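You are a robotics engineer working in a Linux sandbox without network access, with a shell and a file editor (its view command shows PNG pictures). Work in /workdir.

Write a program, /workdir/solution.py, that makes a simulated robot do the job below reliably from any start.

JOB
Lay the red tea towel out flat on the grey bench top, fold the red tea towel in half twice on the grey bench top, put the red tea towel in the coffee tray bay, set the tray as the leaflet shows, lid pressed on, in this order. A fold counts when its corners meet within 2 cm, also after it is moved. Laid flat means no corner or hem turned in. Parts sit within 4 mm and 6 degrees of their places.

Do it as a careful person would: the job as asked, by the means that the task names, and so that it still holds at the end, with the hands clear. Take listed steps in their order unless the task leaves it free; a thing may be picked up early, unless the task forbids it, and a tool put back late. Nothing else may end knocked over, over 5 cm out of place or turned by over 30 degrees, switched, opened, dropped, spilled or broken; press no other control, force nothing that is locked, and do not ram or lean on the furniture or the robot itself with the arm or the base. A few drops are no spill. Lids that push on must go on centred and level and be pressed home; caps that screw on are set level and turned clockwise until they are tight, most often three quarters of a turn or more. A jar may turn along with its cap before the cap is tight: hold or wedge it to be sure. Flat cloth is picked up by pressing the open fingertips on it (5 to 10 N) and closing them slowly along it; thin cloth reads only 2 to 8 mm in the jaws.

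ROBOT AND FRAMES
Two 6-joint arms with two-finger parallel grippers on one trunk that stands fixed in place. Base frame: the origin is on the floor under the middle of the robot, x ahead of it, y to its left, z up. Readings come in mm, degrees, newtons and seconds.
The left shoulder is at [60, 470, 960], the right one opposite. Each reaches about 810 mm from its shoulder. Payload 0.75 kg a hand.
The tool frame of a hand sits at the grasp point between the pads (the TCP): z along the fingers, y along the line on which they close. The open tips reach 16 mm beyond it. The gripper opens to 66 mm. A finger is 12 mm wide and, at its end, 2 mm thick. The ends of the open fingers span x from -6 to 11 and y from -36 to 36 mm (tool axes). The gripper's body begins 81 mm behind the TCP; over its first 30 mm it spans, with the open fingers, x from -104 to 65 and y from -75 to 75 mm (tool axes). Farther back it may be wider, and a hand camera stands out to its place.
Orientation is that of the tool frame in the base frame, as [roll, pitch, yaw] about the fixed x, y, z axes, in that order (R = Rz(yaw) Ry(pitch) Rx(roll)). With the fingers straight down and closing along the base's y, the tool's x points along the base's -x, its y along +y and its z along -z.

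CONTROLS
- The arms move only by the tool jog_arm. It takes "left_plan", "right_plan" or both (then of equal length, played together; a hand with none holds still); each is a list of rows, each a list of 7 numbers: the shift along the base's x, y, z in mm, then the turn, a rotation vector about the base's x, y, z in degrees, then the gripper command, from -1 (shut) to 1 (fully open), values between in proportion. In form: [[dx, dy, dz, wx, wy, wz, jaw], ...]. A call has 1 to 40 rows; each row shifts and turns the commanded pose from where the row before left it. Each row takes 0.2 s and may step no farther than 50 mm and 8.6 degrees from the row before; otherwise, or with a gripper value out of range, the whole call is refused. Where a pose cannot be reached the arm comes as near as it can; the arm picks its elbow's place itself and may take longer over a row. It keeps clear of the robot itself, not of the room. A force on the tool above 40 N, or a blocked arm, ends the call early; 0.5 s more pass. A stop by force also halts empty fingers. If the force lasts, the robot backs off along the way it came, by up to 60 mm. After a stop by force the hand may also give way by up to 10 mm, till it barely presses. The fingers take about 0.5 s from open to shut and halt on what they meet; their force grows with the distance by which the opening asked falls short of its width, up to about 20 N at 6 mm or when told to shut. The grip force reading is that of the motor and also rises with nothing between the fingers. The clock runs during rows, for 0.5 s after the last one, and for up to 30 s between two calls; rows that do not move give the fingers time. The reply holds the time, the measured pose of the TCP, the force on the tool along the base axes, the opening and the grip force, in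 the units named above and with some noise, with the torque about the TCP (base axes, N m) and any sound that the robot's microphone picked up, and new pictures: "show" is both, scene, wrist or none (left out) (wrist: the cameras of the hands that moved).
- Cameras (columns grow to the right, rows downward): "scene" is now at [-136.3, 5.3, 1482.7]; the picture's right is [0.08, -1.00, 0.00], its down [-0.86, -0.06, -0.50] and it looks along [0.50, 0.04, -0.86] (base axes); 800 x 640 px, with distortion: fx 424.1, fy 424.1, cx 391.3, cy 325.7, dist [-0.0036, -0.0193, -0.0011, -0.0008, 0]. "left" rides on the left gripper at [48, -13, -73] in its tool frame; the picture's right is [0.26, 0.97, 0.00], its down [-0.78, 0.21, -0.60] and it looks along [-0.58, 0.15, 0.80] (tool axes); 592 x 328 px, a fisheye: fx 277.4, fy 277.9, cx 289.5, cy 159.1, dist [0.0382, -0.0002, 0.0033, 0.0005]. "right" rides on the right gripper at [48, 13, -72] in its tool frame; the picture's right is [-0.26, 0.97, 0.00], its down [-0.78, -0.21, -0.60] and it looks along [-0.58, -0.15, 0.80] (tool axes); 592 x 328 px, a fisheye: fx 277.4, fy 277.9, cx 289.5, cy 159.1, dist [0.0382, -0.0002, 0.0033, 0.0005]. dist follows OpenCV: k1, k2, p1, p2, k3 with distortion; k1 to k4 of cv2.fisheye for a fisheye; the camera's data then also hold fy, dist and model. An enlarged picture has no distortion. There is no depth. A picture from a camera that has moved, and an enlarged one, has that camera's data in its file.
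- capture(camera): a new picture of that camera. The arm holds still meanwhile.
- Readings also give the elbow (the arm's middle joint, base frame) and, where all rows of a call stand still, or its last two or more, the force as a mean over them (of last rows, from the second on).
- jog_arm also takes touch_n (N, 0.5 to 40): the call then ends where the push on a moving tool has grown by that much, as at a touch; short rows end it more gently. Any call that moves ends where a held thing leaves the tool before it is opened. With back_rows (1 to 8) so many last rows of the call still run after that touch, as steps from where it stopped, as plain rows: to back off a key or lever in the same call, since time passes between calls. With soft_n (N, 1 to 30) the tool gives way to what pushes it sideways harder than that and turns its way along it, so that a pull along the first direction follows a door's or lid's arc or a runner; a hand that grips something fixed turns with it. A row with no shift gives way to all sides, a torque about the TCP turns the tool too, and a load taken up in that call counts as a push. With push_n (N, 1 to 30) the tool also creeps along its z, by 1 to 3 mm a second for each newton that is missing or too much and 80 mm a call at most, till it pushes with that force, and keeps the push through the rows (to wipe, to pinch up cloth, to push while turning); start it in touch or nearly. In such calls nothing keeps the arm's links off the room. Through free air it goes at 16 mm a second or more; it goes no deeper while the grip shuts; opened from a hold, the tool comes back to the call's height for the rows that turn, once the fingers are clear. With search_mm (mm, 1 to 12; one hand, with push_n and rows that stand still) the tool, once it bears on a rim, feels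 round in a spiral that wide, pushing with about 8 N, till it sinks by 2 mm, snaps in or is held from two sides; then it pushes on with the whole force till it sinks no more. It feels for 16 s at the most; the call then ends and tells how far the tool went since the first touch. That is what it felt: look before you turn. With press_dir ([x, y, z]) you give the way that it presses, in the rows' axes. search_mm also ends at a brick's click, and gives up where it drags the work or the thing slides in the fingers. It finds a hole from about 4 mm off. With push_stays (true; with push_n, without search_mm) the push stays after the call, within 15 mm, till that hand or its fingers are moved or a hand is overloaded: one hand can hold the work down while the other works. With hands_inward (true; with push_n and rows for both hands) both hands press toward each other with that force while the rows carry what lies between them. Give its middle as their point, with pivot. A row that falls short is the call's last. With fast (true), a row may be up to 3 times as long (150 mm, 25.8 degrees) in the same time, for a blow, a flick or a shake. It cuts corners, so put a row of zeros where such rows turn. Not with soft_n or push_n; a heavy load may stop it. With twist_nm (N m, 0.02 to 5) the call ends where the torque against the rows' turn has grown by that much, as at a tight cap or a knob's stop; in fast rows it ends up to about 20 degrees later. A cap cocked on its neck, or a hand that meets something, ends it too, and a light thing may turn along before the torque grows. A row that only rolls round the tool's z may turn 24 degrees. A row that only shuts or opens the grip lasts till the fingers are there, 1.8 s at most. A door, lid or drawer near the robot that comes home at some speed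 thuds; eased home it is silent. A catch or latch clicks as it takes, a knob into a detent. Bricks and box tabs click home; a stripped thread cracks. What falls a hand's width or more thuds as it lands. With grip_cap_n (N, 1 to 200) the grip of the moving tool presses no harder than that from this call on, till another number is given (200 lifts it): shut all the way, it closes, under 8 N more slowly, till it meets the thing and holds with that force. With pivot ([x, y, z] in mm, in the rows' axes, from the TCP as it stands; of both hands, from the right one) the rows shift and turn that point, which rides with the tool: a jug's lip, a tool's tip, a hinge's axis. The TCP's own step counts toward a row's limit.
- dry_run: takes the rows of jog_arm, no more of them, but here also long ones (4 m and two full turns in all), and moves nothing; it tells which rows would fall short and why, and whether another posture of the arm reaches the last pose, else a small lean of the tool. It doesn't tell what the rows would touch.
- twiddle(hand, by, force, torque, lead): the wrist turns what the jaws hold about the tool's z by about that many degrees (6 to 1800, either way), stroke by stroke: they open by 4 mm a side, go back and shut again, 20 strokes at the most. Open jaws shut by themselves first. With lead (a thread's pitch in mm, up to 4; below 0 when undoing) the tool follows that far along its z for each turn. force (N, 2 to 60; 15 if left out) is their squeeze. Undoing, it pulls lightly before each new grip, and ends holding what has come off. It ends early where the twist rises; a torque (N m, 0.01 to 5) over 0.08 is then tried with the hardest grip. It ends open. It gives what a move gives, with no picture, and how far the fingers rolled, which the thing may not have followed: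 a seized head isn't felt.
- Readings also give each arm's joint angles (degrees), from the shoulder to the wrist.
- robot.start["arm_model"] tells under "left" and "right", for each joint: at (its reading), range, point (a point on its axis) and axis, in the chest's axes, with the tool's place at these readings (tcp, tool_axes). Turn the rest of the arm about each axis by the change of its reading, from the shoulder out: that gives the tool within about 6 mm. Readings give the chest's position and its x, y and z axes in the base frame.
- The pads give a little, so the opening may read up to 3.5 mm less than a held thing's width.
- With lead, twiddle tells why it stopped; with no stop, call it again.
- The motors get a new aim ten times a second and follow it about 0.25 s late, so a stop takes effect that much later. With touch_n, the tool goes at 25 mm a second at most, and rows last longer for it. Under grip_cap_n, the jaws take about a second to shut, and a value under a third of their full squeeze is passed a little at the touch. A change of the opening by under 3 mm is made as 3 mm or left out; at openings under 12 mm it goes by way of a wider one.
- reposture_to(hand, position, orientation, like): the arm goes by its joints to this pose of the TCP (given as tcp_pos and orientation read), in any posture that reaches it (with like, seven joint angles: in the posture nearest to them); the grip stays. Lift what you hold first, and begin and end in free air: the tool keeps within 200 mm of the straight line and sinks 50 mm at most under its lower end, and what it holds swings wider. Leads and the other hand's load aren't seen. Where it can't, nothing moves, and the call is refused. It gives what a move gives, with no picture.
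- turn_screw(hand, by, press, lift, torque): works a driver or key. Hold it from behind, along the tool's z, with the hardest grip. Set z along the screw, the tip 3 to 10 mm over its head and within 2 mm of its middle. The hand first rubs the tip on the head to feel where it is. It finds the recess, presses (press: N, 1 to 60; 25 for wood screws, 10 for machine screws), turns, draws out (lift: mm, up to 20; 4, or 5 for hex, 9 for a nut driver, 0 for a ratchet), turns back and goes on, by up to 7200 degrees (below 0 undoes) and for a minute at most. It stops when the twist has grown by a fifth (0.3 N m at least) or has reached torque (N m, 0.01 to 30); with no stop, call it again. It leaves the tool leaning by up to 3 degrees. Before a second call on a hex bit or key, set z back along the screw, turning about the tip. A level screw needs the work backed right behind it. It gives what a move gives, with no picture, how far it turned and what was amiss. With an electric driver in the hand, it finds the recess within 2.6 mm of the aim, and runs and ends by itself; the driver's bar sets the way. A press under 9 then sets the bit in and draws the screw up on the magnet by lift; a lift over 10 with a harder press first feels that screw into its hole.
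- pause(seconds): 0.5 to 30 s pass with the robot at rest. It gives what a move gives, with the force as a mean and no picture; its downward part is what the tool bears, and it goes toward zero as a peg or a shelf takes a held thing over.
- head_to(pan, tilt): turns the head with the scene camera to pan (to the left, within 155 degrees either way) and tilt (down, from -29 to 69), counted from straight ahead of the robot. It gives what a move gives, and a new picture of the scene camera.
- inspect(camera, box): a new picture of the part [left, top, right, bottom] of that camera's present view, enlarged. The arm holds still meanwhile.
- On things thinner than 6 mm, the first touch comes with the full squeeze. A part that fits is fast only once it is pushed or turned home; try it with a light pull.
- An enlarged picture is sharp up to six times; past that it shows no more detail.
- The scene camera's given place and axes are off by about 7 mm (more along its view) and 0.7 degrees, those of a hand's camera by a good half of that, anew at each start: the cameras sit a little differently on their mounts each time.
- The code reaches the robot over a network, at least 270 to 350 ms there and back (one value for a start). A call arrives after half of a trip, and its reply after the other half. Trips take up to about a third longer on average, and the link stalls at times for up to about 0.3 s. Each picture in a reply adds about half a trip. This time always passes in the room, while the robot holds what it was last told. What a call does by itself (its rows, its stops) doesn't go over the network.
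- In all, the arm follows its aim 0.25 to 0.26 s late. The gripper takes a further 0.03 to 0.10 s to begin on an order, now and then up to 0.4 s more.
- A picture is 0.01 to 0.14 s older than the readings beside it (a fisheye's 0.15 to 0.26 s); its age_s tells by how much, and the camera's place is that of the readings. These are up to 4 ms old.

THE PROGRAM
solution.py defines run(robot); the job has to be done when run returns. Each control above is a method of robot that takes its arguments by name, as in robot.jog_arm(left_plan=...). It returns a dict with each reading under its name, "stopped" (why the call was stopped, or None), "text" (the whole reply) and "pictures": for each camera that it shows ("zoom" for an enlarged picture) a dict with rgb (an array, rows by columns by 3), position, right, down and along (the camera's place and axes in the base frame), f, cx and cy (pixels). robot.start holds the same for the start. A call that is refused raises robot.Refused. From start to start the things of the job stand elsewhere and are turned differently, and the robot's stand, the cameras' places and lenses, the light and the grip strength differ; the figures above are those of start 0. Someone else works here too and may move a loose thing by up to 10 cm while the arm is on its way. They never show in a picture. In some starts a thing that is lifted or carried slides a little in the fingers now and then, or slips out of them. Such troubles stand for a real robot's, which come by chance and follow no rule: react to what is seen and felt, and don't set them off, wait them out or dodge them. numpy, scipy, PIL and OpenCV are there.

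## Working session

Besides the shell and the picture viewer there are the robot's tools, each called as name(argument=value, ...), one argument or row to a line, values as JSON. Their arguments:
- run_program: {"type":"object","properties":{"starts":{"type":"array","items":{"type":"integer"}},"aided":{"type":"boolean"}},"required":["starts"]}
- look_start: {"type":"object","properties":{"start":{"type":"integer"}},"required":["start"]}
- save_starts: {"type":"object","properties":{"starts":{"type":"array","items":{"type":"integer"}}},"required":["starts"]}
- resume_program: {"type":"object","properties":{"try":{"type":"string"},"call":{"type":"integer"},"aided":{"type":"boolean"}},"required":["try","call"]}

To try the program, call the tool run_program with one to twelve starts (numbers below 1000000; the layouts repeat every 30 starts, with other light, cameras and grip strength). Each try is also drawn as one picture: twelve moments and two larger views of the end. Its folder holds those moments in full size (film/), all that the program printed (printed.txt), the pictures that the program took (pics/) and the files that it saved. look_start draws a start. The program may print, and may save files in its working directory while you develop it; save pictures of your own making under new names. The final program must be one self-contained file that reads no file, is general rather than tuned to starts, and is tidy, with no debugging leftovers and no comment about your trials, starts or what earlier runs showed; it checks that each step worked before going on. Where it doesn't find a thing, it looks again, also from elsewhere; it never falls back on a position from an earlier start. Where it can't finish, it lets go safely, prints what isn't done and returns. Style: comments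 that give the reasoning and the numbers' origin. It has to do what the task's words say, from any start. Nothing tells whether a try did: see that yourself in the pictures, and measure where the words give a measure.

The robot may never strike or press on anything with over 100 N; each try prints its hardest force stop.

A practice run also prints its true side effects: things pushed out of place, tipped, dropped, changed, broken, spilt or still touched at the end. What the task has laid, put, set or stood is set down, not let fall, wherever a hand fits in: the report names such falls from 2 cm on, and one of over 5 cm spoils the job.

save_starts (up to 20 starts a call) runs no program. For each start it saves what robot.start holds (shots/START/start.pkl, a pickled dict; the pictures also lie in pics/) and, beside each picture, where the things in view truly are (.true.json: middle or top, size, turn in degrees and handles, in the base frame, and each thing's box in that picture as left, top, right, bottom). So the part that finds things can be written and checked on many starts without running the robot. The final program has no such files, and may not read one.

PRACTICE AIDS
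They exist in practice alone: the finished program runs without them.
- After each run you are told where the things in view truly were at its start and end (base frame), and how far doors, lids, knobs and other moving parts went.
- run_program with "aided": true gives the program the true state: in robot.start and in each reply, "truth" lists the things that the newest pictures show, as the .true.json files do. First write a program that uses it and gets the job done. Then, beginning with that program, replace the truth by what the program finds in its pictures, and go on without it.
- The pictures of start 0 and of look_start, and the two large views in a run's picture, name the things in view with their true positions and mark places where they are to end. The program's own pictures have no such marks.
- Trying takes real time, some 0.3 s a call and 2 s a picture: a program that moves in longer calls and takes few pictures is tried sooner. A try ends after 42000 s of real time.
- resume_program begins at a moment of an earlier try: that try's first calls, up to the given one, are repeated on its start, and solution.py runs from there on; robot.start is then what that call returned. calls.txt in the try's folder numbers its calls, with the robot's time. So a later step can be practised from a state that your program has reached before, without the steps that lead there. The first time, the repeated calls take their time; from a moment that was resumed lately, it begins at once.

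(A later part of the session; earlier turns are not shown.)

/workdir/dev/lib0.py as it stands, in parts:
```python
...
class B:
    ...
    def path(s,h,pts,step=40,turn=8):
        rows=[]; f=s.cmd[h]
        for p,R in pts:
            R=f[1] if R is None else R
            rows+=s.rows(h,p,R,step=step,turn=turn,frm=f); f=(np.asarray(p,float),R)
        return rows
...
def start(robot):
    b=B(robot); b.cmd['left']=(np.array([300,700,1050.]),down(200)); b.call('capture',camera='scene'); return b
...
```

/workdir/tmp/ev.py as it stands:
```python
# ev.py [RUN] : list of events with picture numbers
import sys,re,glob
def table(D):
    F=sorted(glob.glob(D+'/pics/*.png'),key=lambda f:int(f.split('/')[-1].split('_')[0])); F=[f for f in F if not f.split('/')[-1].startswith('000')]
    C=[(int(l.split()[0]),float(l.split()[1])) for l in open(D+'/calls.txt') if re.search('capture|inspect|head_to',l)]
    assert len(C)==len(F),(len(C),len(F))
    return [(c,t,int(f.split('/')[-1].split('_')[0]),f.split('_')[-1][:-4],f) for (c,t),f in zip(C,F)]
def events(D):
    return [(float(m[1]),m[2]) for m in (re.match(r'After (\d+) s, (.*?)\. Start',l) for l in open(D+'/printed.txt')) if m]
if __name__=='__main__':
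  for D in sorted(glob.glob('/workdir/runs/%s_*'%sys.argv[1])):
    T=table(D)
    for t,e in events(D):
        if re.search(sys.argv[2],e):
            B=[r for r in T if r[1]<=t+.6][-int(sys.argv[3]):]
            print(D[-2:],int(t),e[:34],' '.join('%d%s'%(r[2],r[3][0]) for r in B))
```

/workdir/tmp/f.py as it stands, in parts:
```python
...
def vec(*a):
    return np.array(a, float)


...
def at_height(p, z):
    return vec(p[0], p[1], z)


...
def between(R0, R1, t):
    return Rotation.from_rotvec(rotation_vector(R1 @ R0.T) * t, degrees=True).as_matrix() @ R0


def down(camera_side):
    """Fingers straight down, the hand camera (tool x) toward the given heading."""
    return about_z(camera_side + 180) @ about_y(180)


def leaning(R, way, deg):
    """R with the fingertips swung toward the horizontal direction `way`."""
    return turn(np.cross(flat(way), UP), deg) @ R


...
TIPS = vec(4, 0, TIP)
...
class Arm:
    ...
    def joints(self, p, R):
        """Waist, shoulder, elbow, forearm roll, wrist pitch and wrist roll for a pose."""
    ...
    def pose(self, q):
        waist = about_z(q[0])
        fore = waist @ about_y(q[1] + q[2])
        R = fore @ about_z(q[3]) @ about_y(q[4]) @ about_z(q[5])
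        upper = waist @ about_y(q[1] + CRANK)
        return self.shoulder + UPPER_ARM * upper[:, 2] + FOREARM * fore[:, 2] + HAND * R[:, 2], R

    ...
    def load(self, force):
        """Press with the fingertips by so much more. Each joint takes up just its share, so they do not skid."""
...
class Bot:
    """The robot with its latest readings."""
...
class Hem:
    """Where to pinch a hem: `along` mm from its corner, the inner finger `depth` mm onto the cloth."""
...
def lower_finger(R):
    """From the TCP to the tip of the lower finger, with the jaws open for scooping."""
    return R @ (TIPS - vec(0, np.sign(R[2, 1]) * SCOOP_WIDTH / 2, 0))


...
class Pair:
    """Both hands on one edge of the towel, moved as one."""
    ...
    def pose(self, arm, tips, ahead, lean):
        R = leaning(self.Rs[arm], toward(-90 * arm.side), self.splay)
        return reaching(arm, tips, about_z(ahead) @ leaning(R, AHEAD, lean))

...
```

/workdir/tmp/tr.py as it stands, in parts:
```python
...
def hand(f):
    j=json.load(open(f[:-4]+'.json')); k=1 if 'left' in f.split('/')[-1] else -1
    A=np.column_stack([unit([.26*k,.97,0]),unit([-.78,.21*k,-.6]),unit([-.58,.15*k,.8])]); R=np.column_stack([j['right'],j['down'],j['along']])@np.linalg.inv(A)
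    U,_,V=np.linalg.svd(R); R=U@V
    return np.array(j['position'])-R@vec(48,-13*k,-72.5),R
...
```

```bash
cd /workdir; cat dev/see.py
```

```text
# ---------------------------------------------------------------------------
# Seeing the towel
# ---------------------------------------------------------------------------

# The towel's size when it lies flat, measured in the head's picture.
LENGTH, WIDTH = 392.0, 295.0


def red(view, tint=0.33):
    """Red cloth: green and blue both far under red and close to each other, unlike wood."""
    r, g, b = np.moveaxis(cv2.GaussianBlur(view.rgb, (0, 0), 0.8).astype(np.float32) + 4, -1, 0)
    mask = (r - g > 0.17 * r) & (np.abs(g - b) < tint * (r - g)) & (r > 35)
    return cv2.morphologyEx(mask.astype(np.uint8), cv2.MORPH_OPEN, np.ones((3, 3), np.uint8))


def votes(view):
    """1 on cloth, -1 on bare bench, 0 where the dark fingers hide which it is."""
    cloth, light = red(view), view.rgb.max(2)
    bare = (light > 0.4 * np.percentile(light, 90)) & (cloth == 0)
    return cloth.astype(np.float32) - cv2.erode(bare.astype(np.uint8), np.ones((3, 3), np.uint8))


def sample(view, image, points):
    uv = view.pixel(points).astype(np.float32)
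    return cv2.remap(image, uv[..., 0], uv[..., 1], cv2.INTER_LINEAR)


def grid(origin, u, v, rows, columns):
    """Points a millimetre apart, so many to either side of an origin along two directions."""
    a, b = np.mgrid[-rows:rows + 1, -columns:columns + 1]
    return origin + a[..., None] * u + b[..., None] * v


def outlines(mask, least=150):
    """Outlines of the patches of a mask, the largest first."""
    found = cv2.findContours(mask, cv2.RETR_EXTERNAL, cv2.CHAIN_APPROX_NONE)[0]
    return [c[:, 0].astype(float) for c in sorted(found, key=cv2.contourArea, reverse=True)
            if cv2.contourArea(c) >= least]


def meet(origins, rays):
    """The point nearest to some rays."""
    across = [np.eye(3) - np.outer(d, d) for d in rays]
    return np.linalg.solve(sum(across), sum(A @ o for A, o in zip(across, origins)))


def hanging_outline(view, plumb):
    """The outline of the hanging towel, on the upright plane through `plumb` that faces the camera.

    It comes into a hand's picture from above, which tells it from red things in the room behind."""
    facing = unit(flat(plumb - view.position))
    for outline in outlines(red(view)):
        d = view.ray(outline)
        points = view.position + d * ((plumb - view.position) @ facing / np.maximum(d @ facing, 0.05))[:, None]
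        if np.hypot(*(points - plumb)[:, :2].T).min() < 90 and (outline[:, 1].min() < 3 or not view.fisheye):
            return points
    raise Undone("the hanging towel is not in sight")


def lowest(points):
    return points[points[:, 2] < points[:, 2].min() + 1].mean(0)


class Corner:
    """A vertex of the towel's outline with the directions of the two edges that leave it."""

    def __init__(self, ring, i):
        self.tip, self.legs, middles = ring[i], [], []
        for way in (1, -1):
            leg = ring[(i + way * np.arange(5, 28)) % len(ring)]
            along = np.linalg.svd(leg - leg.mean(0))[2][0]
            self.legs.append(along * np.sign(along @ (leg[-1] - leg[0])))
            middles.append(leg.mean(0))
        self.angle = float(np.degrees(np.arccos(np.clip(self.legs[0] @ self.legs[1], -1, 1))))
        self.point = meet(middles, self.legs) if 40 < self.angle < 140 else self.tip
        self.blunt = dist(self.point, self.tip)


def evenly(outline, pitch):
    """An outline with its points so many mm apart, running anticlockwise."""
    run = np.append(0, np.cumsum(np.linalg.norm(np.diff(outline, axis=0), axis=1)))
    ring = np.column_stack([np.interp(np.arange(0, run[-1], pitch), run, outline[:, k]) for k in range(3)])
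    return ring if cv2.contourArea(ring[:, :2].astype(np.float32), oriented=True) > 0 else ring[::-1]


def vertices(ring, reach):
    """Where an outline turns outward by over 34 degrees within so many points to either side. Wavy hems stay under that."""
    back, on = ring - np.roll(ring, reach, 0), np.roll(ring, -reach, 0) - ring
    bend = np.degrees(np.arctan2(np.cross(back, on)[:, 2], (back * on).sum(1)))
    return np.flatnonzero((bend == ndimage.maximum_filter1d(bend, 2 * reach + 1, mode="wrap")) & (bend > 34))


class Spread:
    """The towel as it lies on the bench: its outline and the corners of that."""

    def __init__(self, view, z=BENCH + 2):
        self.view = view
        patches = [view.on_level(outline, z) for outline in outlines(red(view))]
        # Red things beyond the arms' reach are not the towel.
        patches = [p for p in patches if (abs(np.median(p, 0)[:2] - (480, 100)) < (330, 700)).all()]
        if not patches:
            raise Undone("the towel is not in sight on the bench")
        self.outline = ndimage.gaussian_filter1d(patches[0], 1.5, axis=0, mode="wrap")
        self.ring = evenly(self.outline, 2)
        self.area = cv2.contourArea(self.ring[:, :2].astype(np.float32))
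        self.corners = [Corner(self.ring, i) for i in vertices(self.ring, 12)]

    def depth(self, point):
        """How far a point lies inside the outline."""
        return cv2.pointPolygonTest(self.ring[:, :2].astype(np.float32), (float(point[0]), float(point[1])), True)

    def quad(self, ahead=0):
        """The corners near left, near right, far left and far right, looking along a heading."""
        if len(self.corners) < 4:
            raise Undone("the towel does not show four corners")
        return [max(self.corners, key=lambda c: c.point @ toward(ahead + off)) for off in (135, -135, 45, -45)]


class Hem:
    """Where to pinch a hem: `along` mm from its corner, the inner finger `depth` mm onto the cloth."""

    # How far the hand follows the inner finger in closing (0 to 1), how high it then rises (mm), how hard it presses (N).
    sweep, rise, push = 1, 30, 6

    def __init__(self, corner, leg, other_leg, along=22, depth=24):
        self.corner, self.leg, self.other_leg = flat(corner), unit(flat(leg)), unit(flat(other_leg))
        self.inward = np.cross(UP, self.leg) * np.sign(np.cross(UP, self.leg) @ self.other_leg)
        self.along, self.depth = along, depth
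        self.shift = np.zeros(3)    # from where the head saw it to where the hand does

    width = property(lambda self: self.depth + 13)
    spot = property(lambda self: self.corner + self.along * self.leg + (self.depth - self.width / 2) * self.inward)
    grasp = property(lambda self: self.corner + self.along * self.leg + self.depth * self.inward)

    def align(self, view, reach, level=lambda p: BENCH + 2):
        """Move the corner to where a picture shows it; `level` gives the bench's height in that camera's frame."""
        wedge = grid(self.corner, self.leg, self.other_leg, 80, 80)
        off = grid(np.zeros(2), vec(1, 0), vec(0, 1), 80, 80)
        seen = sample(view, votes(view), wedge + np.multiply.outer(level(wedge), UP))
        gain = seen[::-1, ::-1].cumsum(0).cumsum(1)[::-1, ::-1] - 0.1 * (off * off).sum(-1)
        best = np.unravel_index(np.argmax(np.where(abs(off).max(-1) <= reach, gain, -np.inf)), gain.shape)
        shift = wedge[best] - self.corner
        self.corner, self.shift = wedge[best], self.shift + shift
        return shift

    def to_crease(self, view):
        """How far inward from the corner the cloth ends, as it shows against the bench."""
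        band = grid(self.corner + 40 * self.leg + 200 * self.inward + (BENCH + 2) * UP, self.inward, self.leg, 100, 15)
        return 100 + int(np.argmax(sample(view, votes(view), band).sum(1).cumsum()))


class Patch(Hem):
    """Where to pinch with both fingers on the cloth, which needs no aim."""

    def __init__(self, spot, closing):
        super().__init__(spot - 17 * closing, np.cross(UP, closing), closing, 0, 47)

    def align(self, view, reach, level=None):
        return np.zeros(3)


def hem_offset(view, point, inward, reach=35):
    """How far inward from a point the cloth begins."""
    band = grid(point, inward, np.cross(UP, inward), reach, 20)
    return int(np.argmin(sample(view, votes(view), band).sum(1).cumsum() + abs(np.arange(-reach, reach + 1)))) - reach


class Pleat(Patch):
    """Where to pinch up a pleat square to a hem, which makes an arch of the hem."""

    sweep, push = 0, 10

    def __init__(self, point, across):
        super().__init__(point + 14 * across, np.cross(UP, across))
        self.across = across

    def align(self, view, reach, level=lambda p: BENCH + 2):
        edge = self.spot - 14 * self.across
        shift = hem_offset(view, at_height(edge, level(edge)), self.across, reach) * self.across
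        self.corner = self.corner + shift
        return shift


def covered(arm, view, points):
    """Whether the hand's camera shows cloth at points given in tool axes. Its sheen counts too; no wood is that near."""
    return sample(view, red(view, 0.7).astype(np.float32), arm.p + points @ arm.R.T) > 0.5


def run_length(flags):
    """How many flags are set from the start on, passing over stray ones."""
    return int(np.argmax(np.append(0, np.where(flags, 1, -1).cumsum())))


def on_finger(arm):
    """How far up the lower finger the cloth lies, and how far its corner stands out toward the camera (40: out of sight)."""
    view, lower = arm.look(), vec(0, -np.sign(arm.R[2, 1]), 0)
    tip = TIPS + arm.width / 2 * lower
    depth = run_length(covered(arm, view, grid(tip + 0.5 * lower + vec(2, 0, -25), lower, vec(0, 0, -1), 0, 25))[0])
    plane = grid(tip + vec(30, 0, -np.clip(depth, 12, 30)), vec(1, 0, 0), lower, 24, 14)
    corner = max(plane[covered(arm, view, plane)], key=lambda p: p[0] + 1.7 * p @ lower, default=tip)
    return depth, corner[0] - tip[0] if view.pixel(arm.p + arm.R @ corner)[1] > 7 else 40


def overhang(arm):
    """How far the side hem stands out beyond the shut fingertips, toward the camera."""
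    return run_length(covered(arm, arm.look(), grid(TIPS + vec(27, 0, 5), vec(1, 0, 0), vec(0, 1, 0), 20, 7)).any(1)) + 7


def creases(view, points):
    """How plainly an edge runs along the rows of a grid of points, 0 to 1. A hem shows as a thin line even on cloth."""
    strip = sample(view, np.log(view.rgb.astype(np.float32) + 10), points)
    step = np.linalg.norm(ndimage.gaussian_filter(strip, (2.5, 1, 0), order=(0, 1, 0)), axis=2)
    return np.clip((step / np.median(step) - 2) / 3, 0, 1)


def hem_shows(view, start, way, length):
    """How much of a hem can be followed from a corner, 0 to 1."""
    seen = creases(view, grid(start + length / 2 * way, way, np.cross(UP, way), length // 2, 50))[::4]
    best = -0.3 * abs(np.arange(-50, 51.0))
    for row in seen:
        best = row + np.maximum(best, ndimage.maximum_filter1d(best, 3) - 0.15)
    return best.max() / len(seen)


def find_end(view, guess, ahead, width, reach=70):
    """The middle of a free end of the cloth and the heading in which it points, found by its three edges."""
    seen, half = votes(view), int(width / 2)
    a, b = np.mgrid[-55:56, -half - 10:half + 11]
    outside = np.maximum(a, abs(b) - width / 2)
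    template = np.where(abs(outside) < 10, -np.sign(outside), 0).astype(np.float32)

    def match(ahead):
        u, v = toward(ahead), toward(ahead + 90)
        plan = sample(view, seen, grid(at_height(guess, BENCH + 2), u, v, 55 + reach, half + 10 + reach))
        _, score, _, (j, i) = cv2.minMaxLoc(cv2.matchTemplate(plan, template, cv2.TM_CCORR))
        return score / abs(template).sum(), flat(guess) + (i - reach) * u + (j - reach) * v, ahead
    score, end, ahead = max(map(match, ahead + np.arange(-24, 25)), key=lambda found: found[0])
    L('   end %.2f'%score,end[:2],'%.0f'%ahead,'guess off',(end-guess)[:2]) #D
    if score < 0.3:
        raise Undone("the towel's far end does not lie flat")
    return end, ahead


class Piece:
    """The folded towel as the head sees it: the least rectangle round it, lengthwise along about a heading."""

    def __init__(self, spread, ahead):
        def extent(ahead):
            return np.percentile(spread.ring @ about_z(ahead)[:, :2], (3, 97), axis=0)
        self.spread = spread
        self.ahead = min(ahead + np.arange(-40, 40, 0.5), key=lambda ahead: np.ptp(extent(ahead), axis=0).prod())
        self.u, self.v = toward(self.ahead), toward(self.ahead + 90)
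        self.length, self.width = np.ptp(extent(self.ahead), axis=0)
        self.middle = extent(self.ahead).mean(0) @ (self.u, self.v)
        L('   piece',self.middle[:2],'%.0f  %.0f x %.0f fill %.3f'%(self.ahead,self.length,self.width,spread.area/self.length/self.width)) #D

    def corner(self, end, side):
        """The corner at the far (1) or near (-1) end, on the left (1) or right (-1) side."""
        return self.middle + end * self.length / 2 * self.u + side * self.width / 2 * self.v

    def gap(self, bot, ends, length, z=BENCH + 3):
        """How far apart the corners lie on the open, right side, for a piece that is to be so long.

        A layer that falls short shows its hem. One that overshoots hides the other, but makes the piece larger."""
        views = {end: bot.zoom(at_height(self.corner(end, -1) + 45 * (self.v - end * self.u), z), 133) for end in ends}
        seen = max(stagger(view, -end * self.u, self.v, z) for end, view in views.items())
        return max(seen, self.length - length - 4, self.width - WIDTH / 2 - 3)


def innermost_hem(view, start, edge, inward, reach, least):
    """How far inward from a start the last hem runs that goes about along an edge, or 0.

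    A hem on cloth is a faint but sharp step in brightness, which 44 mm of its length lift out of the weave.
    It has to be `least` times as plain as the weave's mean; what is much weaker than an edge beside it is only its echo."""
    light, steps = np.log(view.rgb[..., 0].astype(np.float32) + 10), []
    if view.f[0] > 4 * np.linalg.norm(start - view.position):   # finer than the half millimetres that are sampled
        light = cv2.GaussianBlur(light, (0, 0), 1.2)
    for slant in np.linspace(-0.4, 0.4, 21):
        way = unit(edge + slant * inward)
        strip = sample(view, light, grid(start + 22 * way + reach / 2 * inward, way / 2, inward / 2, 44, reach + 12))
        fine, broad = (ndimage.gaussian_filter(strip, (4, blur), order=(0, 1)) for blur in (1.1, 2.5))
        steps.append(abs(np.median(fine - broad, 0)))
    plain = np.max(steps, 0) / np.median(steps)
    peak, beside = (ndimage.maximum_filter1d(plain, size) for size in (9, 21))
    return np.flatnonzero(((plain > least) & (plain == peak) & (plain > beside / 4))[12:-12]).max(initial=0) / 2


def stagger(view, u, v, z, reach=84, least=8):
    """How far apart the layers end at the corner of the folded towel from which u and v point along its edges.

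    Layers that cross make steps in the outline, and the others show by their hems."""
    ring = evenly(Spread(view, z).outline, 0.5)
    close = np.linalg.norm(ring - ring[np.argmin(ring @ (u + v))], axis=1) < 42
    corner = at_height((ring[close] @ u).min() * u + (ring[close] @ v).min() * v, z)
    ends = [tuple(innermost_hem(view, corner + 14 * edge, edge, inward, reach, least) for edge, inward in ((v, u), (u, v)))]
    in_frame = (abs(view.pixel(ring) / view.rgb.shape[1::-1] - 0.5) < 0.48).all(1)
    ends += [((ring[i] - corner) @ u, (ring[i] - corner) @ v) for i in vertices(ring, 6) if close[i] and in_frame[i]]
    # A corner that is turned in leaves a crease across the corner.
    if innermost_hem(view, corner + 7 * u + 38 * v, unit(u - v), unit(u + v), reach // 2, 2 * least):
        ends.append((45, 45))
    # Some corners are hidden, so the truth lies between the greatest distance seen and the greatest that the hems allow.
    gap = (max(dist(a, b) for a in ends for b in ends) + np.hypot(*np.max(ends, 0))) / 2
    checked(_b[0], view, corner, u, v, ends, gap) #D
    return gap
```

```bash
cd /workdir; cat dev/wrap.py; cat tmp/tr.py; cat tmp/sv.py; cat tmp/pp.py; for f in core cloth spread fold crock main things see; do cp dev/$f.py dev/${f}_172.py; done; ls; ls runs 2>/dev/null | tail -15
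```

```text
_run=run
def run(robot):
    P.update(PARAMS)
    try: _run(robot)
    except Cut: L('CUT')
    except Exception:
        import traceback; L(traceback.format_exc()[-900:])
import sys; sys.path.insert(0,'/workdir/tmp')
import json,glob,re,pickle
from f import *
from ev import table,events
np.set_printoptions(precision=0,suppress=True,linewidth=200)
def load(f):
    j=json.load(open(f[:-4]+'.json')); j['rgb']=cv2.imread(f)[...,::-1]; return View(j)
def hand(f):
    j=json.load(open(f[:-4]+'.json')); k=1 if 'left' in f.split('/')[-1] else -1
    A=np.column_stack([unit([.26*k,.97,0]),unit([-.78,.21*k,-.6]),unit([-.58,.15*k,.8])]); R=np.column_stack([j['right'],j['down'],j['along']])@np.linalg.inv(A)
    U,_,V=np.linalg.svd(R); R=U@V
    return np.array(j['position'])-R@vec(48,-13*k,-72.5),R
class FA:
    def __init__(s,f,w=63): s.f=f; s.p,s.R=hand(f); s.width=w
    def look(s): return load(s.f)
def takes(D):
    """each take_near_hem: dragged zoom, pleat pics, right traces, left traces"""
    T=table(D); s=''.join(r[3][0] for r in T); out=[]
    for m in re.finditer(r'szsz((?:lll)+)(r{4,})(l*)(r?)',s):
        z=T[m.start()+3]; pl=T[m.end(1)-1]
        def split(rs):
            G=[]
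            for i,r in enumerate(rs):
                if i+1<len(rs) and rs[i+1][0]==r[0]+1: G.append([])
                if G: G[-1].append(r)
            return G
        Lp=T[m.start(3):m.end(3)-len(m[4])] if m[3] else []
        out.append(dict(sheet=T[m.start()+1],z=z,pl=pl,npl=len(m[1])//3,R=split(T[m.start(2):m.end(2)]),L=split(Lp),ok=bool(m[4] and m[3]),D=D,end=m.end()))
    return out
def tile(ims,cols,w,out='/workdir/tmp/m.png'):
    ims=[cv2.resize(i,(w,int(w*i.shape[0]/i.shape[1])),interpolation=cv2.INTER_AREA) for i in ims]; rows=[]
    for i in range(0,len(ims),cols):
        r=ims[i:i+cols]; h=max(x.shape[0] for x in r); r=[np.pad(x,((0,h-x.shape[0]),(0,0),(0,0))) for x in r]; r+=[np.zeros((h,w,3),np.uint8)]*(cols-len(r)); rows.append(np.hstack(r))
    cv2.imwrite(out,np.vstack(rows))
if __name__=='__main__':
  for D in sorted(glob.glob('/workdir/runs/%s_*'%sys.argv[1])):
    for t in takes(D):
        try: a,b,u=near_hem(Spread(load(t['z'][4])))
        except Undone: continue
        v=unit(a-b); p,R=hand(t['pl'][4]); pl=p+R@TIPS
        g=t['R'][0]
        if len(g)<4: continue
        p,R=hand(g[2][4]); tip=p+lower_finger(R); 
        off=hem_offset(load(g[2][4]),tip+26*u-15*v,u)
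        print(D[-2:],'%4d'%t['z'][2],'b',b[:2],'hd %3.0f'%heading(u),'pleat %4.0f'%((pl-b)@u),t['npl'],'entry %4.0f %4.0f z%4.0f off %3d'%((tip-b)@v+45,(tip-b)@u,tip[2],off),'lies %2d'%on_finger(FA(g[3][4]))[0],'R',[len(x)-3 for x in t['R']],'L',[len(x)-3 for x in t['L']],'OK' if t['ok'] else '--')
import sys; sys.path.insert(0,'/workdir/tmp')
from en import *
np.set_printoptions(precision=1,suppress=True)
class S: pass
def P(s,n): return load(glob.glob('/workdir/runs/172_start%d/pics/%03d_*.png'%(s,n))[0])
if __name__=='__main__':
  s=S(); s.tray=vec(443,5,-1); s.leaflet=vec(700,-97,1); s.edge=275
  v=P(64,1167); e=Edges(P(64,1165)); s.tray=search(e,TRAY_EDGES,s.tray+lattice(range(-21,22,7),range(-21,22,7),[-3,0,3]),[4,4,1.5])[0]; print(s.tray)
  done=[place_of(k,r,s.tray) for k,r in (('sugar pot',0),('lid',0),('milk flask',1),('blue cup',2),('white cup',3))]
  print([d.top for d in done])
  for i in survey(v,s,s.tray[:2]+(20,-250),(290,250),SHAPES,[d.top for d in done]): print(i.kind,i.pose,i.score)
# pp.py cols S:a-b[:kind] | S:n,n ...  (run 172 default or RUNsS)
import sys,glob,cv2,numpy as np
cols=int(sys.argv[1]); ims=[]
for a in sys.argv[2:]:
    s,r,*k=a.split(':'); run,s=s.split('s') if 's' in s else ('172',s)
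    F=sorted(glob.glob('/workdir/runs/%s_start%s/pics/*.png'%(run,s)),key=lambda f:int(f.split('/')[-1].split('_')[0]))
    for f in F:
        n=int(f.split('/')[-1].split('_')[0])
        ok=any((int(p.split('-')[0])<=n<=int(p.split('-')[-1])) for p in r.split(','))
        if ok and (not k or any(x in f.split('/')[-1] for x in k[0].split(','))):
            im=cv2.imread(f); w=1500//cols; im=cv2.resize(im,(w,int(w*im.shape[0]/im.shape[1])),interpolation=cv2.INTER_AREA)
            cv2.putText(im,'%s:%d'%(s,n),(3,14),0,.5,(0,255,255),1); ims.append(im)
rows=[]
for i in range(0,len(ims),cols):
    r=ims[i:i+cols]; h=max(x.shape[0] for x in r); o=np.zeros((h,1500//cols*cols,3),np.uint8)
    for j,x in enumerate(r): o[:x.shape[0],j*x.shape[1]:(j+1)*x.shape[1]]=x
    rows.append(o)
cv2.imwrite('/workdir/tmp/m.png',np.vstack(rows)); print(len(ims))
__pycache__
b.sh
be.sh
bp.sh
bt.sh
bx.sh
cl.sh
dev
final.sh
last.sh
pics
runs
shots
show.sh
solution.py
start0
tl.sh
tmp
z.sh
171_start49
171_start50
171_start51
172_start60
172_start61
172_start62
172_start63
172_start64
172_start65
172_start66
172_start67
172_start68
172_start69
172_start70
172_start71
```

```bash
cd /workdir; ls runs/172_start60 | head; cat runs/172_start60/printed.txt | cut -c1-150; head -c 1500 runs/172_start60/calls.txt; grep -c "out of reach" runs/172_start*/calls.txt; cat tmp/ev.py
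```

```text
calls.txt
film
film.png
pics
printed.txt
solution.py
After 420 s, the towel's far end does not lie flat. Starting the towel again.
After 525 s, no tip of the triangle lies free. Starting the towel again.
After 842 s, the towel's far end does not lie flat. Starting the towel again.
After 1090 s, the cloth could not be pinched. Starting the towel again.
After 1271 s, the towel left the fingers. Starting the towel again.
After 1422 s, the towel left the fingers. Starting the towel again.
After 1501 s, no tip of the triangle lies free. Starting the towel again.
After 1574 s, no tip of the triangle lies free. Starting the towel again.
After 1759 s, the near hem does not lie free. Starting the towel again.
After 2475 s, the towel's far end does not lie flat. Starting the towel again.
After 3146 s, the second fold is askew (25 mm). Starting the towel again.
After 3854 s, the towel's far end does not lie flat. Starting the towel again.
After 4056 s, the cloth could not be pinched. Starting the towel again.
After 4181 s, the towel left the fingers. Starting the towel again.
After 4333 s, the towel left the fingers. Starting the towel again.
After 4684 s, the first fold is askew (24 mm). Starting the towel again.
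After 4844 s, no tip of the triangle lies free. Starting the towel again.
After 4920 s, no tip of the triangle lies free. Starting the towel again.
After 4998 s, no tip of the triangle lies free. Starting the towel again.
After 5520 s, the towel's far end does not lie flat. Starting the towel again.
After 6052 s, the towel's far end does not lie flat. Starting the towel again.
Stopped: the towel would not come out right. Not done: lay the towel flat, fold it twice and put it in the bay; put the tray back; set the tray.
1 4.7 s jog_arm
2 6.2 s head_to
3 7.7 s inspect
4 10.1 s head_to
5 11.2 s capture
6 11.8 s inspect
7 15.3 s jog_arm
8 15.7 s capture
9 16.3 s capture
10 18.1 s jog_arm
11 20.2 s jog_arm
12 23.5 s jog_arm
13 25.4 s jog_arm
14 25.8 s capture
15 27.3 s jog_arm
16 28.6 s jog_arm
17 29.8 s jog_arm
18 31.1 s jog_arm
19 35.5 s jog_arm
20 37.6 s jog_arm
21 40.9 s jog_arm
22 45.0 s jog_arm
23 50.1 s jog_arm
24 54.3 s jog_arm
25 56.2 s pause
26 56.6 s inspect
27 59.2 s jog_arm
28 61.1 s pause
29 63.0 s jog_arm
30 63.5 s capture
31 65.1 s jog_arm
32 65.5 s capture
33 66.7 s jog_arm
34 67.1 s capture
35 68.6 s jog_arm
36 69.1 s capture
37 70.9 s jog_arm
38 71.4 s capture
39 73.2 s jog_arm
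40 73.6 s capture
41 75.4 s jog_arm
42 75.9 s capture
43 78.2 s jog_arm
44 79.7 s jog_arm
45 81.1 s jog_arm
46 88.4 s jog_arm
47 89.9 s jog_arm
48 91.4 s jog_arm
49 95.4 s jog_arm
50 100.1 s jog_arm
51 101.2 s jog_arm
52 102.7 s jog_arm
53 104.2 s jog_arm
54 111.4 s jog_arm
55 112.5 s jog_arm
56 114.4 s jog_arm
57 117.6 s jog_arm
58 119.5 s head_to
59 120.1 s inspect
60 123.0 s head_to
61 128.9 s jog_arm
62 131.6 s jog_arm
63 133.4 s pause
64 133.8 s inspect
65 136.7 s jog_arm
66 138.6 s pause
67 140.6 s jog_arm
68 141.0 s capture
69 142.5 s jog_arm
70 143.0 s capture
71 144.6 s jog_arm
72 145.1 s capture
73 147.0 s jog_arm
74 147.4 s capture
75 148.7 s jog_arm
76 149.0 s capture
77 150.7 s jog_arm
78 151.1 s capture
79 152.7 s jog_arm
80 153.2 s capture
81 155.5 s jog_arm
82 157.3 s jog_arm
83 158.9 s runs/172_start60/calls.txt:0
runs/172_start61/calls.txt:0
runs/172_start62/calls.txt:0
runs/172_start63/calls.txt:0
runs/172_start64/calls.txt:0
runs/172_start65/calls.txt:0
runs/172_start66/calls.txt:0
runs/172_start67/calls.txt:0
runs/172_start68/calls.txt:0
runs/172_start69/calls.txt:0
runs/172_start70/calls.txt:0
runs/172_start71/calls.txt:0
# ev.py [RUN] : list of events with picture numbers
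import sys,re,glob
def table(D):
    F=sorted(glob.glob(D+'/pics/*.png'),key=lambda f:int(f.split('/')[-1].split('_')[0])); F=[f for f in F if not f.split('/')[-1].startswith('000')]
    C=[(int(l.split()[0]),float(l.split()[1])) for l in open(D+'/calls.txt') if re.search('capture|inspect|head_to',l)]
    assert len(C)==len(F),(len(C),len(F))
    return [(c,t,int(f.split('/')[-1].split('_')[0]),f.split('_')[-1][:-4],f) for (c,t),f in zip(C,F)]
def events(D):
    return [(float(m[1]),m[2]) for m in (re.match(r'After (\d+) s, (.*?)\. Start',l) for l in open(D+'/printed.txt')) if m]
if __name__=='__main__':
  for D in sorted(glob.glob('/workdir/runs/%s_*'%sys.argv[1])):
    T=table(D)
    for t,e in events(D):
        if re.search(sys.argv[2],e):
            B=[r for r in T if r[1]<=t+.6][-int(sys.argv[3]):]
            print(D[-2:],int(t),e[:34],' '.join('%d%s'%(r[2],r[3][0]) for r in B))
```

```bash
cd /workdir; cat > tmp/j1.py <<'E'
import sys; sys.path.insert(0,'/workdir/tmp')
from f import *
import pickle,glob
np.set_printoptions(precision=0,suppress=True,linewidth=200)
class Rb: start=pickle.load(open(sorted(glob.glob('/workdir/shots/*/start.pkl'))[0],'rb'))
bot=Bot(Rb)
if __name__=='__main__':
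  for middle in (122,72,22,0):
    Rs={a:down(90*a.side) for a in (bot.left,bot.right)}
    pair=Pair(bot,365,Rs,27); pair.splay=15
    print(middle)
    for x,z,lean in ((105,55,0),(45,112,-15),(0,130,-21),(18,117,-28),(45,98,-35),(120,60,-35)):
        print('  ',*[a.joints(*pair.pose(a,vec(300+x,middle+a.side*182,740+z),0,lean)) for a in pair.arms])
E
python3 tmp/j1.py; cat tmp/kf.py | head -80
```

```text
122
   [-18.  20. 117. -22.  41.  88.] [ 46.  39.  80.  14.  50. -52.]
   [-19.  12. 116. -21.  63.  81.] [ 47.  34.  79.  23.  67. -51.]
   [-20.   7. 120. -23.  69.  79.] [ 49.  30.  84.  27.  70. -49.]
   [-18.  16. 113. -23.  75.  80.] [ 45.  37.  76.  31.  78. -51.]
   [-16.  27. 103. -24.  82.  80.] [ 41.  47.  64.  34.  87. -51.]
   [-13.  42.  82. -22.  87.  79.] [ 37.  64.  37.  33.  95. -52.]
72
   [-25.  22. 113. -21.  41.  80.] [ 42.  34.  91.  16.  46. -58.]
   [-26.  15. 112. -23.  62.  75.] [ 42.  28.  90.  24.  64. -57.]
   [-27.  11. 116. -25.  67.  72.] [ 44.  24.  95.  27.  68. -55.]
   [-25.  19. 108. -26.  74.  74.] [ 41.  31.  87.  31.  75. -57.]
   [-22.  29.  98. -27.  81.  74.] [ 37.  41.  76.  33.  84. -58.]
   [-19.  45.  77. -25.  87.  74.] [ 33.  58.  51.  31.  93. -57.]
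22
   [-32.  25. 107. -19.  42.  72.] [ 37.  29. 100.  18.  43. -65.]
   [-32.  19. 106. -23.  62.  68.] [ 37.  23.  99.  24.  63. -63.]
   [-34.  15. 110. -26.  67.  66.] [ 39.  19. 103.  27.  67. -61.]
   [-31.  22. 103. -28.  74.  68.] [ 36.  26.  96.  30.  74. -63.]
   [-28.  33.  92. -30.  82.  69.] [ 32.  36.  86.  31.  82. -64.]
   [-24.  48.  71. -28.  88.  69.] [ 28.  52.  63.  29.  90. -64.]
0
   [-34.  27. 103. -18.  42.  69.] [ 34.  27. 103.  18.  42. -69.]
   [-35.  21. 103. -24.  62.  65.] [ 35.  21. 103.  24.  62. -65.]
   [-37.  17. 107. -27.  67.  63.] [ 37.  17. 107.  27.  67. -63.]
   [-34.  24.  99. -29.  74.  65.] [ 34.  24.  99.  29.  74. -65.]
   [-30.  34.  89. -31.  82.  66.] [ 30.  34.  89.  31.  82. -66.]
   [-26.  50.  67. -28.  89.  66.] [ 26.  50.  67.  28.  89. -66.]
_n=[0]
def L(*a): pass
exec(open('/workdir/tmp/mock.py').read())
seq=iter([(15,40),(18,33),(20,26)]*50); _of=on_finger
def on_finger(a): _of(a); return next(seq)
def holds_two(a): return True
def find_tray(b,near): return near
for x,y in ((445,50),(495,-150)):
    m,b,s=make(x,y); sheet=s.towel(); print(flaws(sheet)); m.rect=(vec(365+147,s.middle,0),0,295,392)
    _fc=far_corners
    def far_corners(bot,hems,g,h,w):
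        m.rect=(flat(g)-100*toward(h),h,200,w); return _fc(bot,hems,g,h,w)
    first_fold(b,s,sheet); print('t',m.t); m.rect=(vec(420,s.middle,0),90,396,149); st=Piece(s.towel(),90); print(st.gap(b,(1,-1),392))

    n,h=strip_place(b,s); m.rect=(n+196*toward(h),h,396,149); pk=second_fold(b,s,slew(b,s,st)); far_corners=_fc; print(pk.gap(b,[1],196))
    g=vec(min(x+70,505),s.tray[1]-305,0); m.rect=(g+65*toward(-58)-43*toward(32),-58,200,155); tow_in(b,s,shove(b,s,pk))
    m.rect=(placed(BAY,s.tray),0,197,150); print(in_bay(b,s).gap(b,[1],196,752)); print(gap_from_close(b,in_bay(b,s))); one_hand(b); release(b)
```

```bash
cd /workdir; python3 tmp/ev.py 172 "far end" 8; grep -n -E "^(2[0-9][0-9]) " runs/172_start60/calls.txt | awk '$2>385 && $2<425' | cut -d: -f2 | tr '\n' ';'
```

```text
60 420 the towel's far end does not lie f 211l 216l 219l 221l 223l 227l 228r 230z
60 842 the towel's far end does not lie f 435l 439l 444l 446l 448l 450l 454l 455r
60 2475 the towel's far end does not lie f 1229l 1232l 1237l 1239l 1241l 1243l 1247l 1248r
60 3854 the towel's far end does not lie f 1903l 1905l 1907l 1909l 1911l 1915l 1916r 1918z
60 5520 the towel's far end does not lie f 2701l 2703l 2705l 2707l 2709l 2713l 2714r 2716z
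60 6052 the towel's far end does not lie f 2949l 2951l 2953l 2955l 2957l 2961l 2962r 2964z
```

```bash
cd /workdir; python3 tmp/pp.py 4 60:227-230,457,1250,1918,2716,2964; python3 - <<'E'
import sys; sys.path.insert(0,'/workdir/tmp')
from tr import *
from j1 import bot
for n in (227,228,454,455,1247,1248):
    f=glob.glob('/workdir/runs/172_start60/pics/%03d_*.png'%n)[0]; a=bot.left if 'left' in f else bot.right
    p,R=hand(f); print(n,p+R@TIPS,a.joints(p,R))
E
```

```text
8
227 [358. 303. 763.] [-35.  15. 141.  84.   8. -26.]
228 [369. -49. 779.] [ 48.  42.  79.  17.  55. -50.]
454 [364. 302. 763.] [-34.  16. 140.  81.   8. -23.]
455 [374. -49. 779.] [ 48.  43.  77.  17.  56. -51.]
1247 [363. 301. 763.] [-35.  16. 140.  84.   8. -25.]
1248 [373. -48. 778.] [ 48.  43.  78.  17.  56. -50.]
```

View /workdir/tmp/m.png

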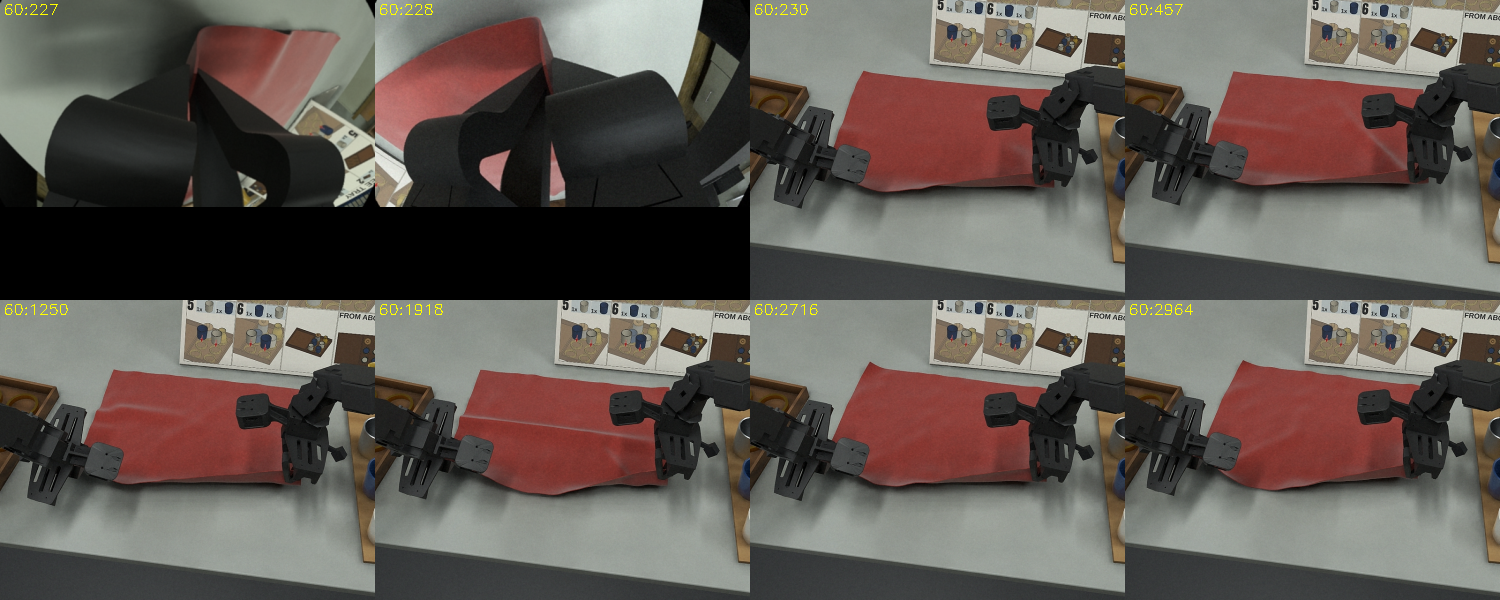

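```bash
cd /workdir; cat > tmp/j2.py <<'E'
from j1 import *
arm=bot.left
for middle in (122,72,22,0):
    a=vec(365,middle+196,0); u=vec(1,0,0); v=vec(0,1,0); hem=Hem(a-25*v-15*u,-v,u); R=down(90)
    def at(along, depth, z, aside=0):
        Q = leaning(leaning(R, hem.leg, aside), hem.inward, 45)
        return at_height(hem.corner + along * hem.leg + depth * hem.inward, z) - lower_finger(Q), Q
    print(middle)
    for w in (at(5,-30,770),at(255,-26,758,28),at(300,28,742,28),at(230,31,748),at(62,31,746,-15),at(25,28,746,-15),at(25,28,746)): print('  ',arm.joints(*w))
    pair=Pair(bot,337,{arm:R},27); pair.splay=15
    p0,R0=at(25,28,746); p0=p0+lower_finger(R0)-R0@TIPS
    p1,R1=pair.pose(arm,vec(378,middle+150,795),0,0)
    print('  lift',*[arm.joints(p0+(p1-p0)*t,between(R0,R1,t))[3:5] for t in np.linspace(0,1,8)])
E
cd tmp; python3 j2.py
```

```text
122
   [-55.  16. 147. 107.  37. -67.]
   [-66.  34. 116. 127.  28. -84.]
   [-62.  43. 100. 119.  22. -72.]
   [-65.  42.  94.  67.  44. -26.]
   [-57.  33. 118.  75.  47. -36.]
   [-53.  30. 126.  82.  45. -42.]
   [-48.  25. 136. 113.  35. -65.]
  lift [117.  38.] [114.  28.] [105.  19.] [76. 11.] [19. 11.] [-8. 19.] [-18.  28.] [-23.  38.]
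72
   [-61.  19. 138.  94.  38. -58.]
   [-69.  38. 105. 111.  26. -70.]
   [-65.  48.  87.  98.  21. -52.]
   [-68.  49.  80.  60.  49. -18.]
   [-61.  37. 108.  68.  51. -29.]
   [-58.  34. 116.  73.  49. -35.]
   [-54.  28. 128.  99.  35. -55.]
  lift [103.  38.] [98. 29.] [86. 21.] [60. 16.] [24. 16.] [-2. 22.] [-14.  30.] [-21.  38.]
22
   [-66.  24. 129.  84.  40. -49.]
   [-71.  44.  92.  95.  26. -53.]
   [-67.  55.  71.  77.  24. -30.]
   [-70.  57.  62.  53.  56.  -9.]
   [-64.  42.  96.  61.  56. -23.]
   [-62.  38. 105.  66.  53. -28.]
   [-58.  32. 118.  87.  37. -46.]
  lift [91. 38.] [84. 31.] [71. 25.] [50. 21.] [24. 21.] [ 3. 25.] [-10.  32.] [-19.  40.]
0
   [-67.  26. 124.  80.  41. -46.]
   [-72.  47.  86.  87.  27. -45.]
   [-68.  59.  63.  68.  26. -21.]
   [-70.  62.  52.  51.  59.  -5.]
   [-65.  45.  91.  59.  58. -20.]
   [-63.  41. 100.  63.  55. -25.]
   [-60.  34. 114.  82.  38. -41.]
  lift [86. 39.] [78. 32.] [66. 26.] [46. 23.] [23. 23.] [ 4. 27.] [-9. 33.] [-18.  41.]
```

```bash
cd /workdir; grep -h LIMIT runs/1{68,69,70,71}_*/printed.txt | sed -E 's/[0-9]+/N/g' | cut -c1-210 | sort | uniq -c | sort -rn | head -20; grep -n -B3 -A3 LIMIT dev/dbg.py | cut -c1-220
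```

```text
(no output)
```

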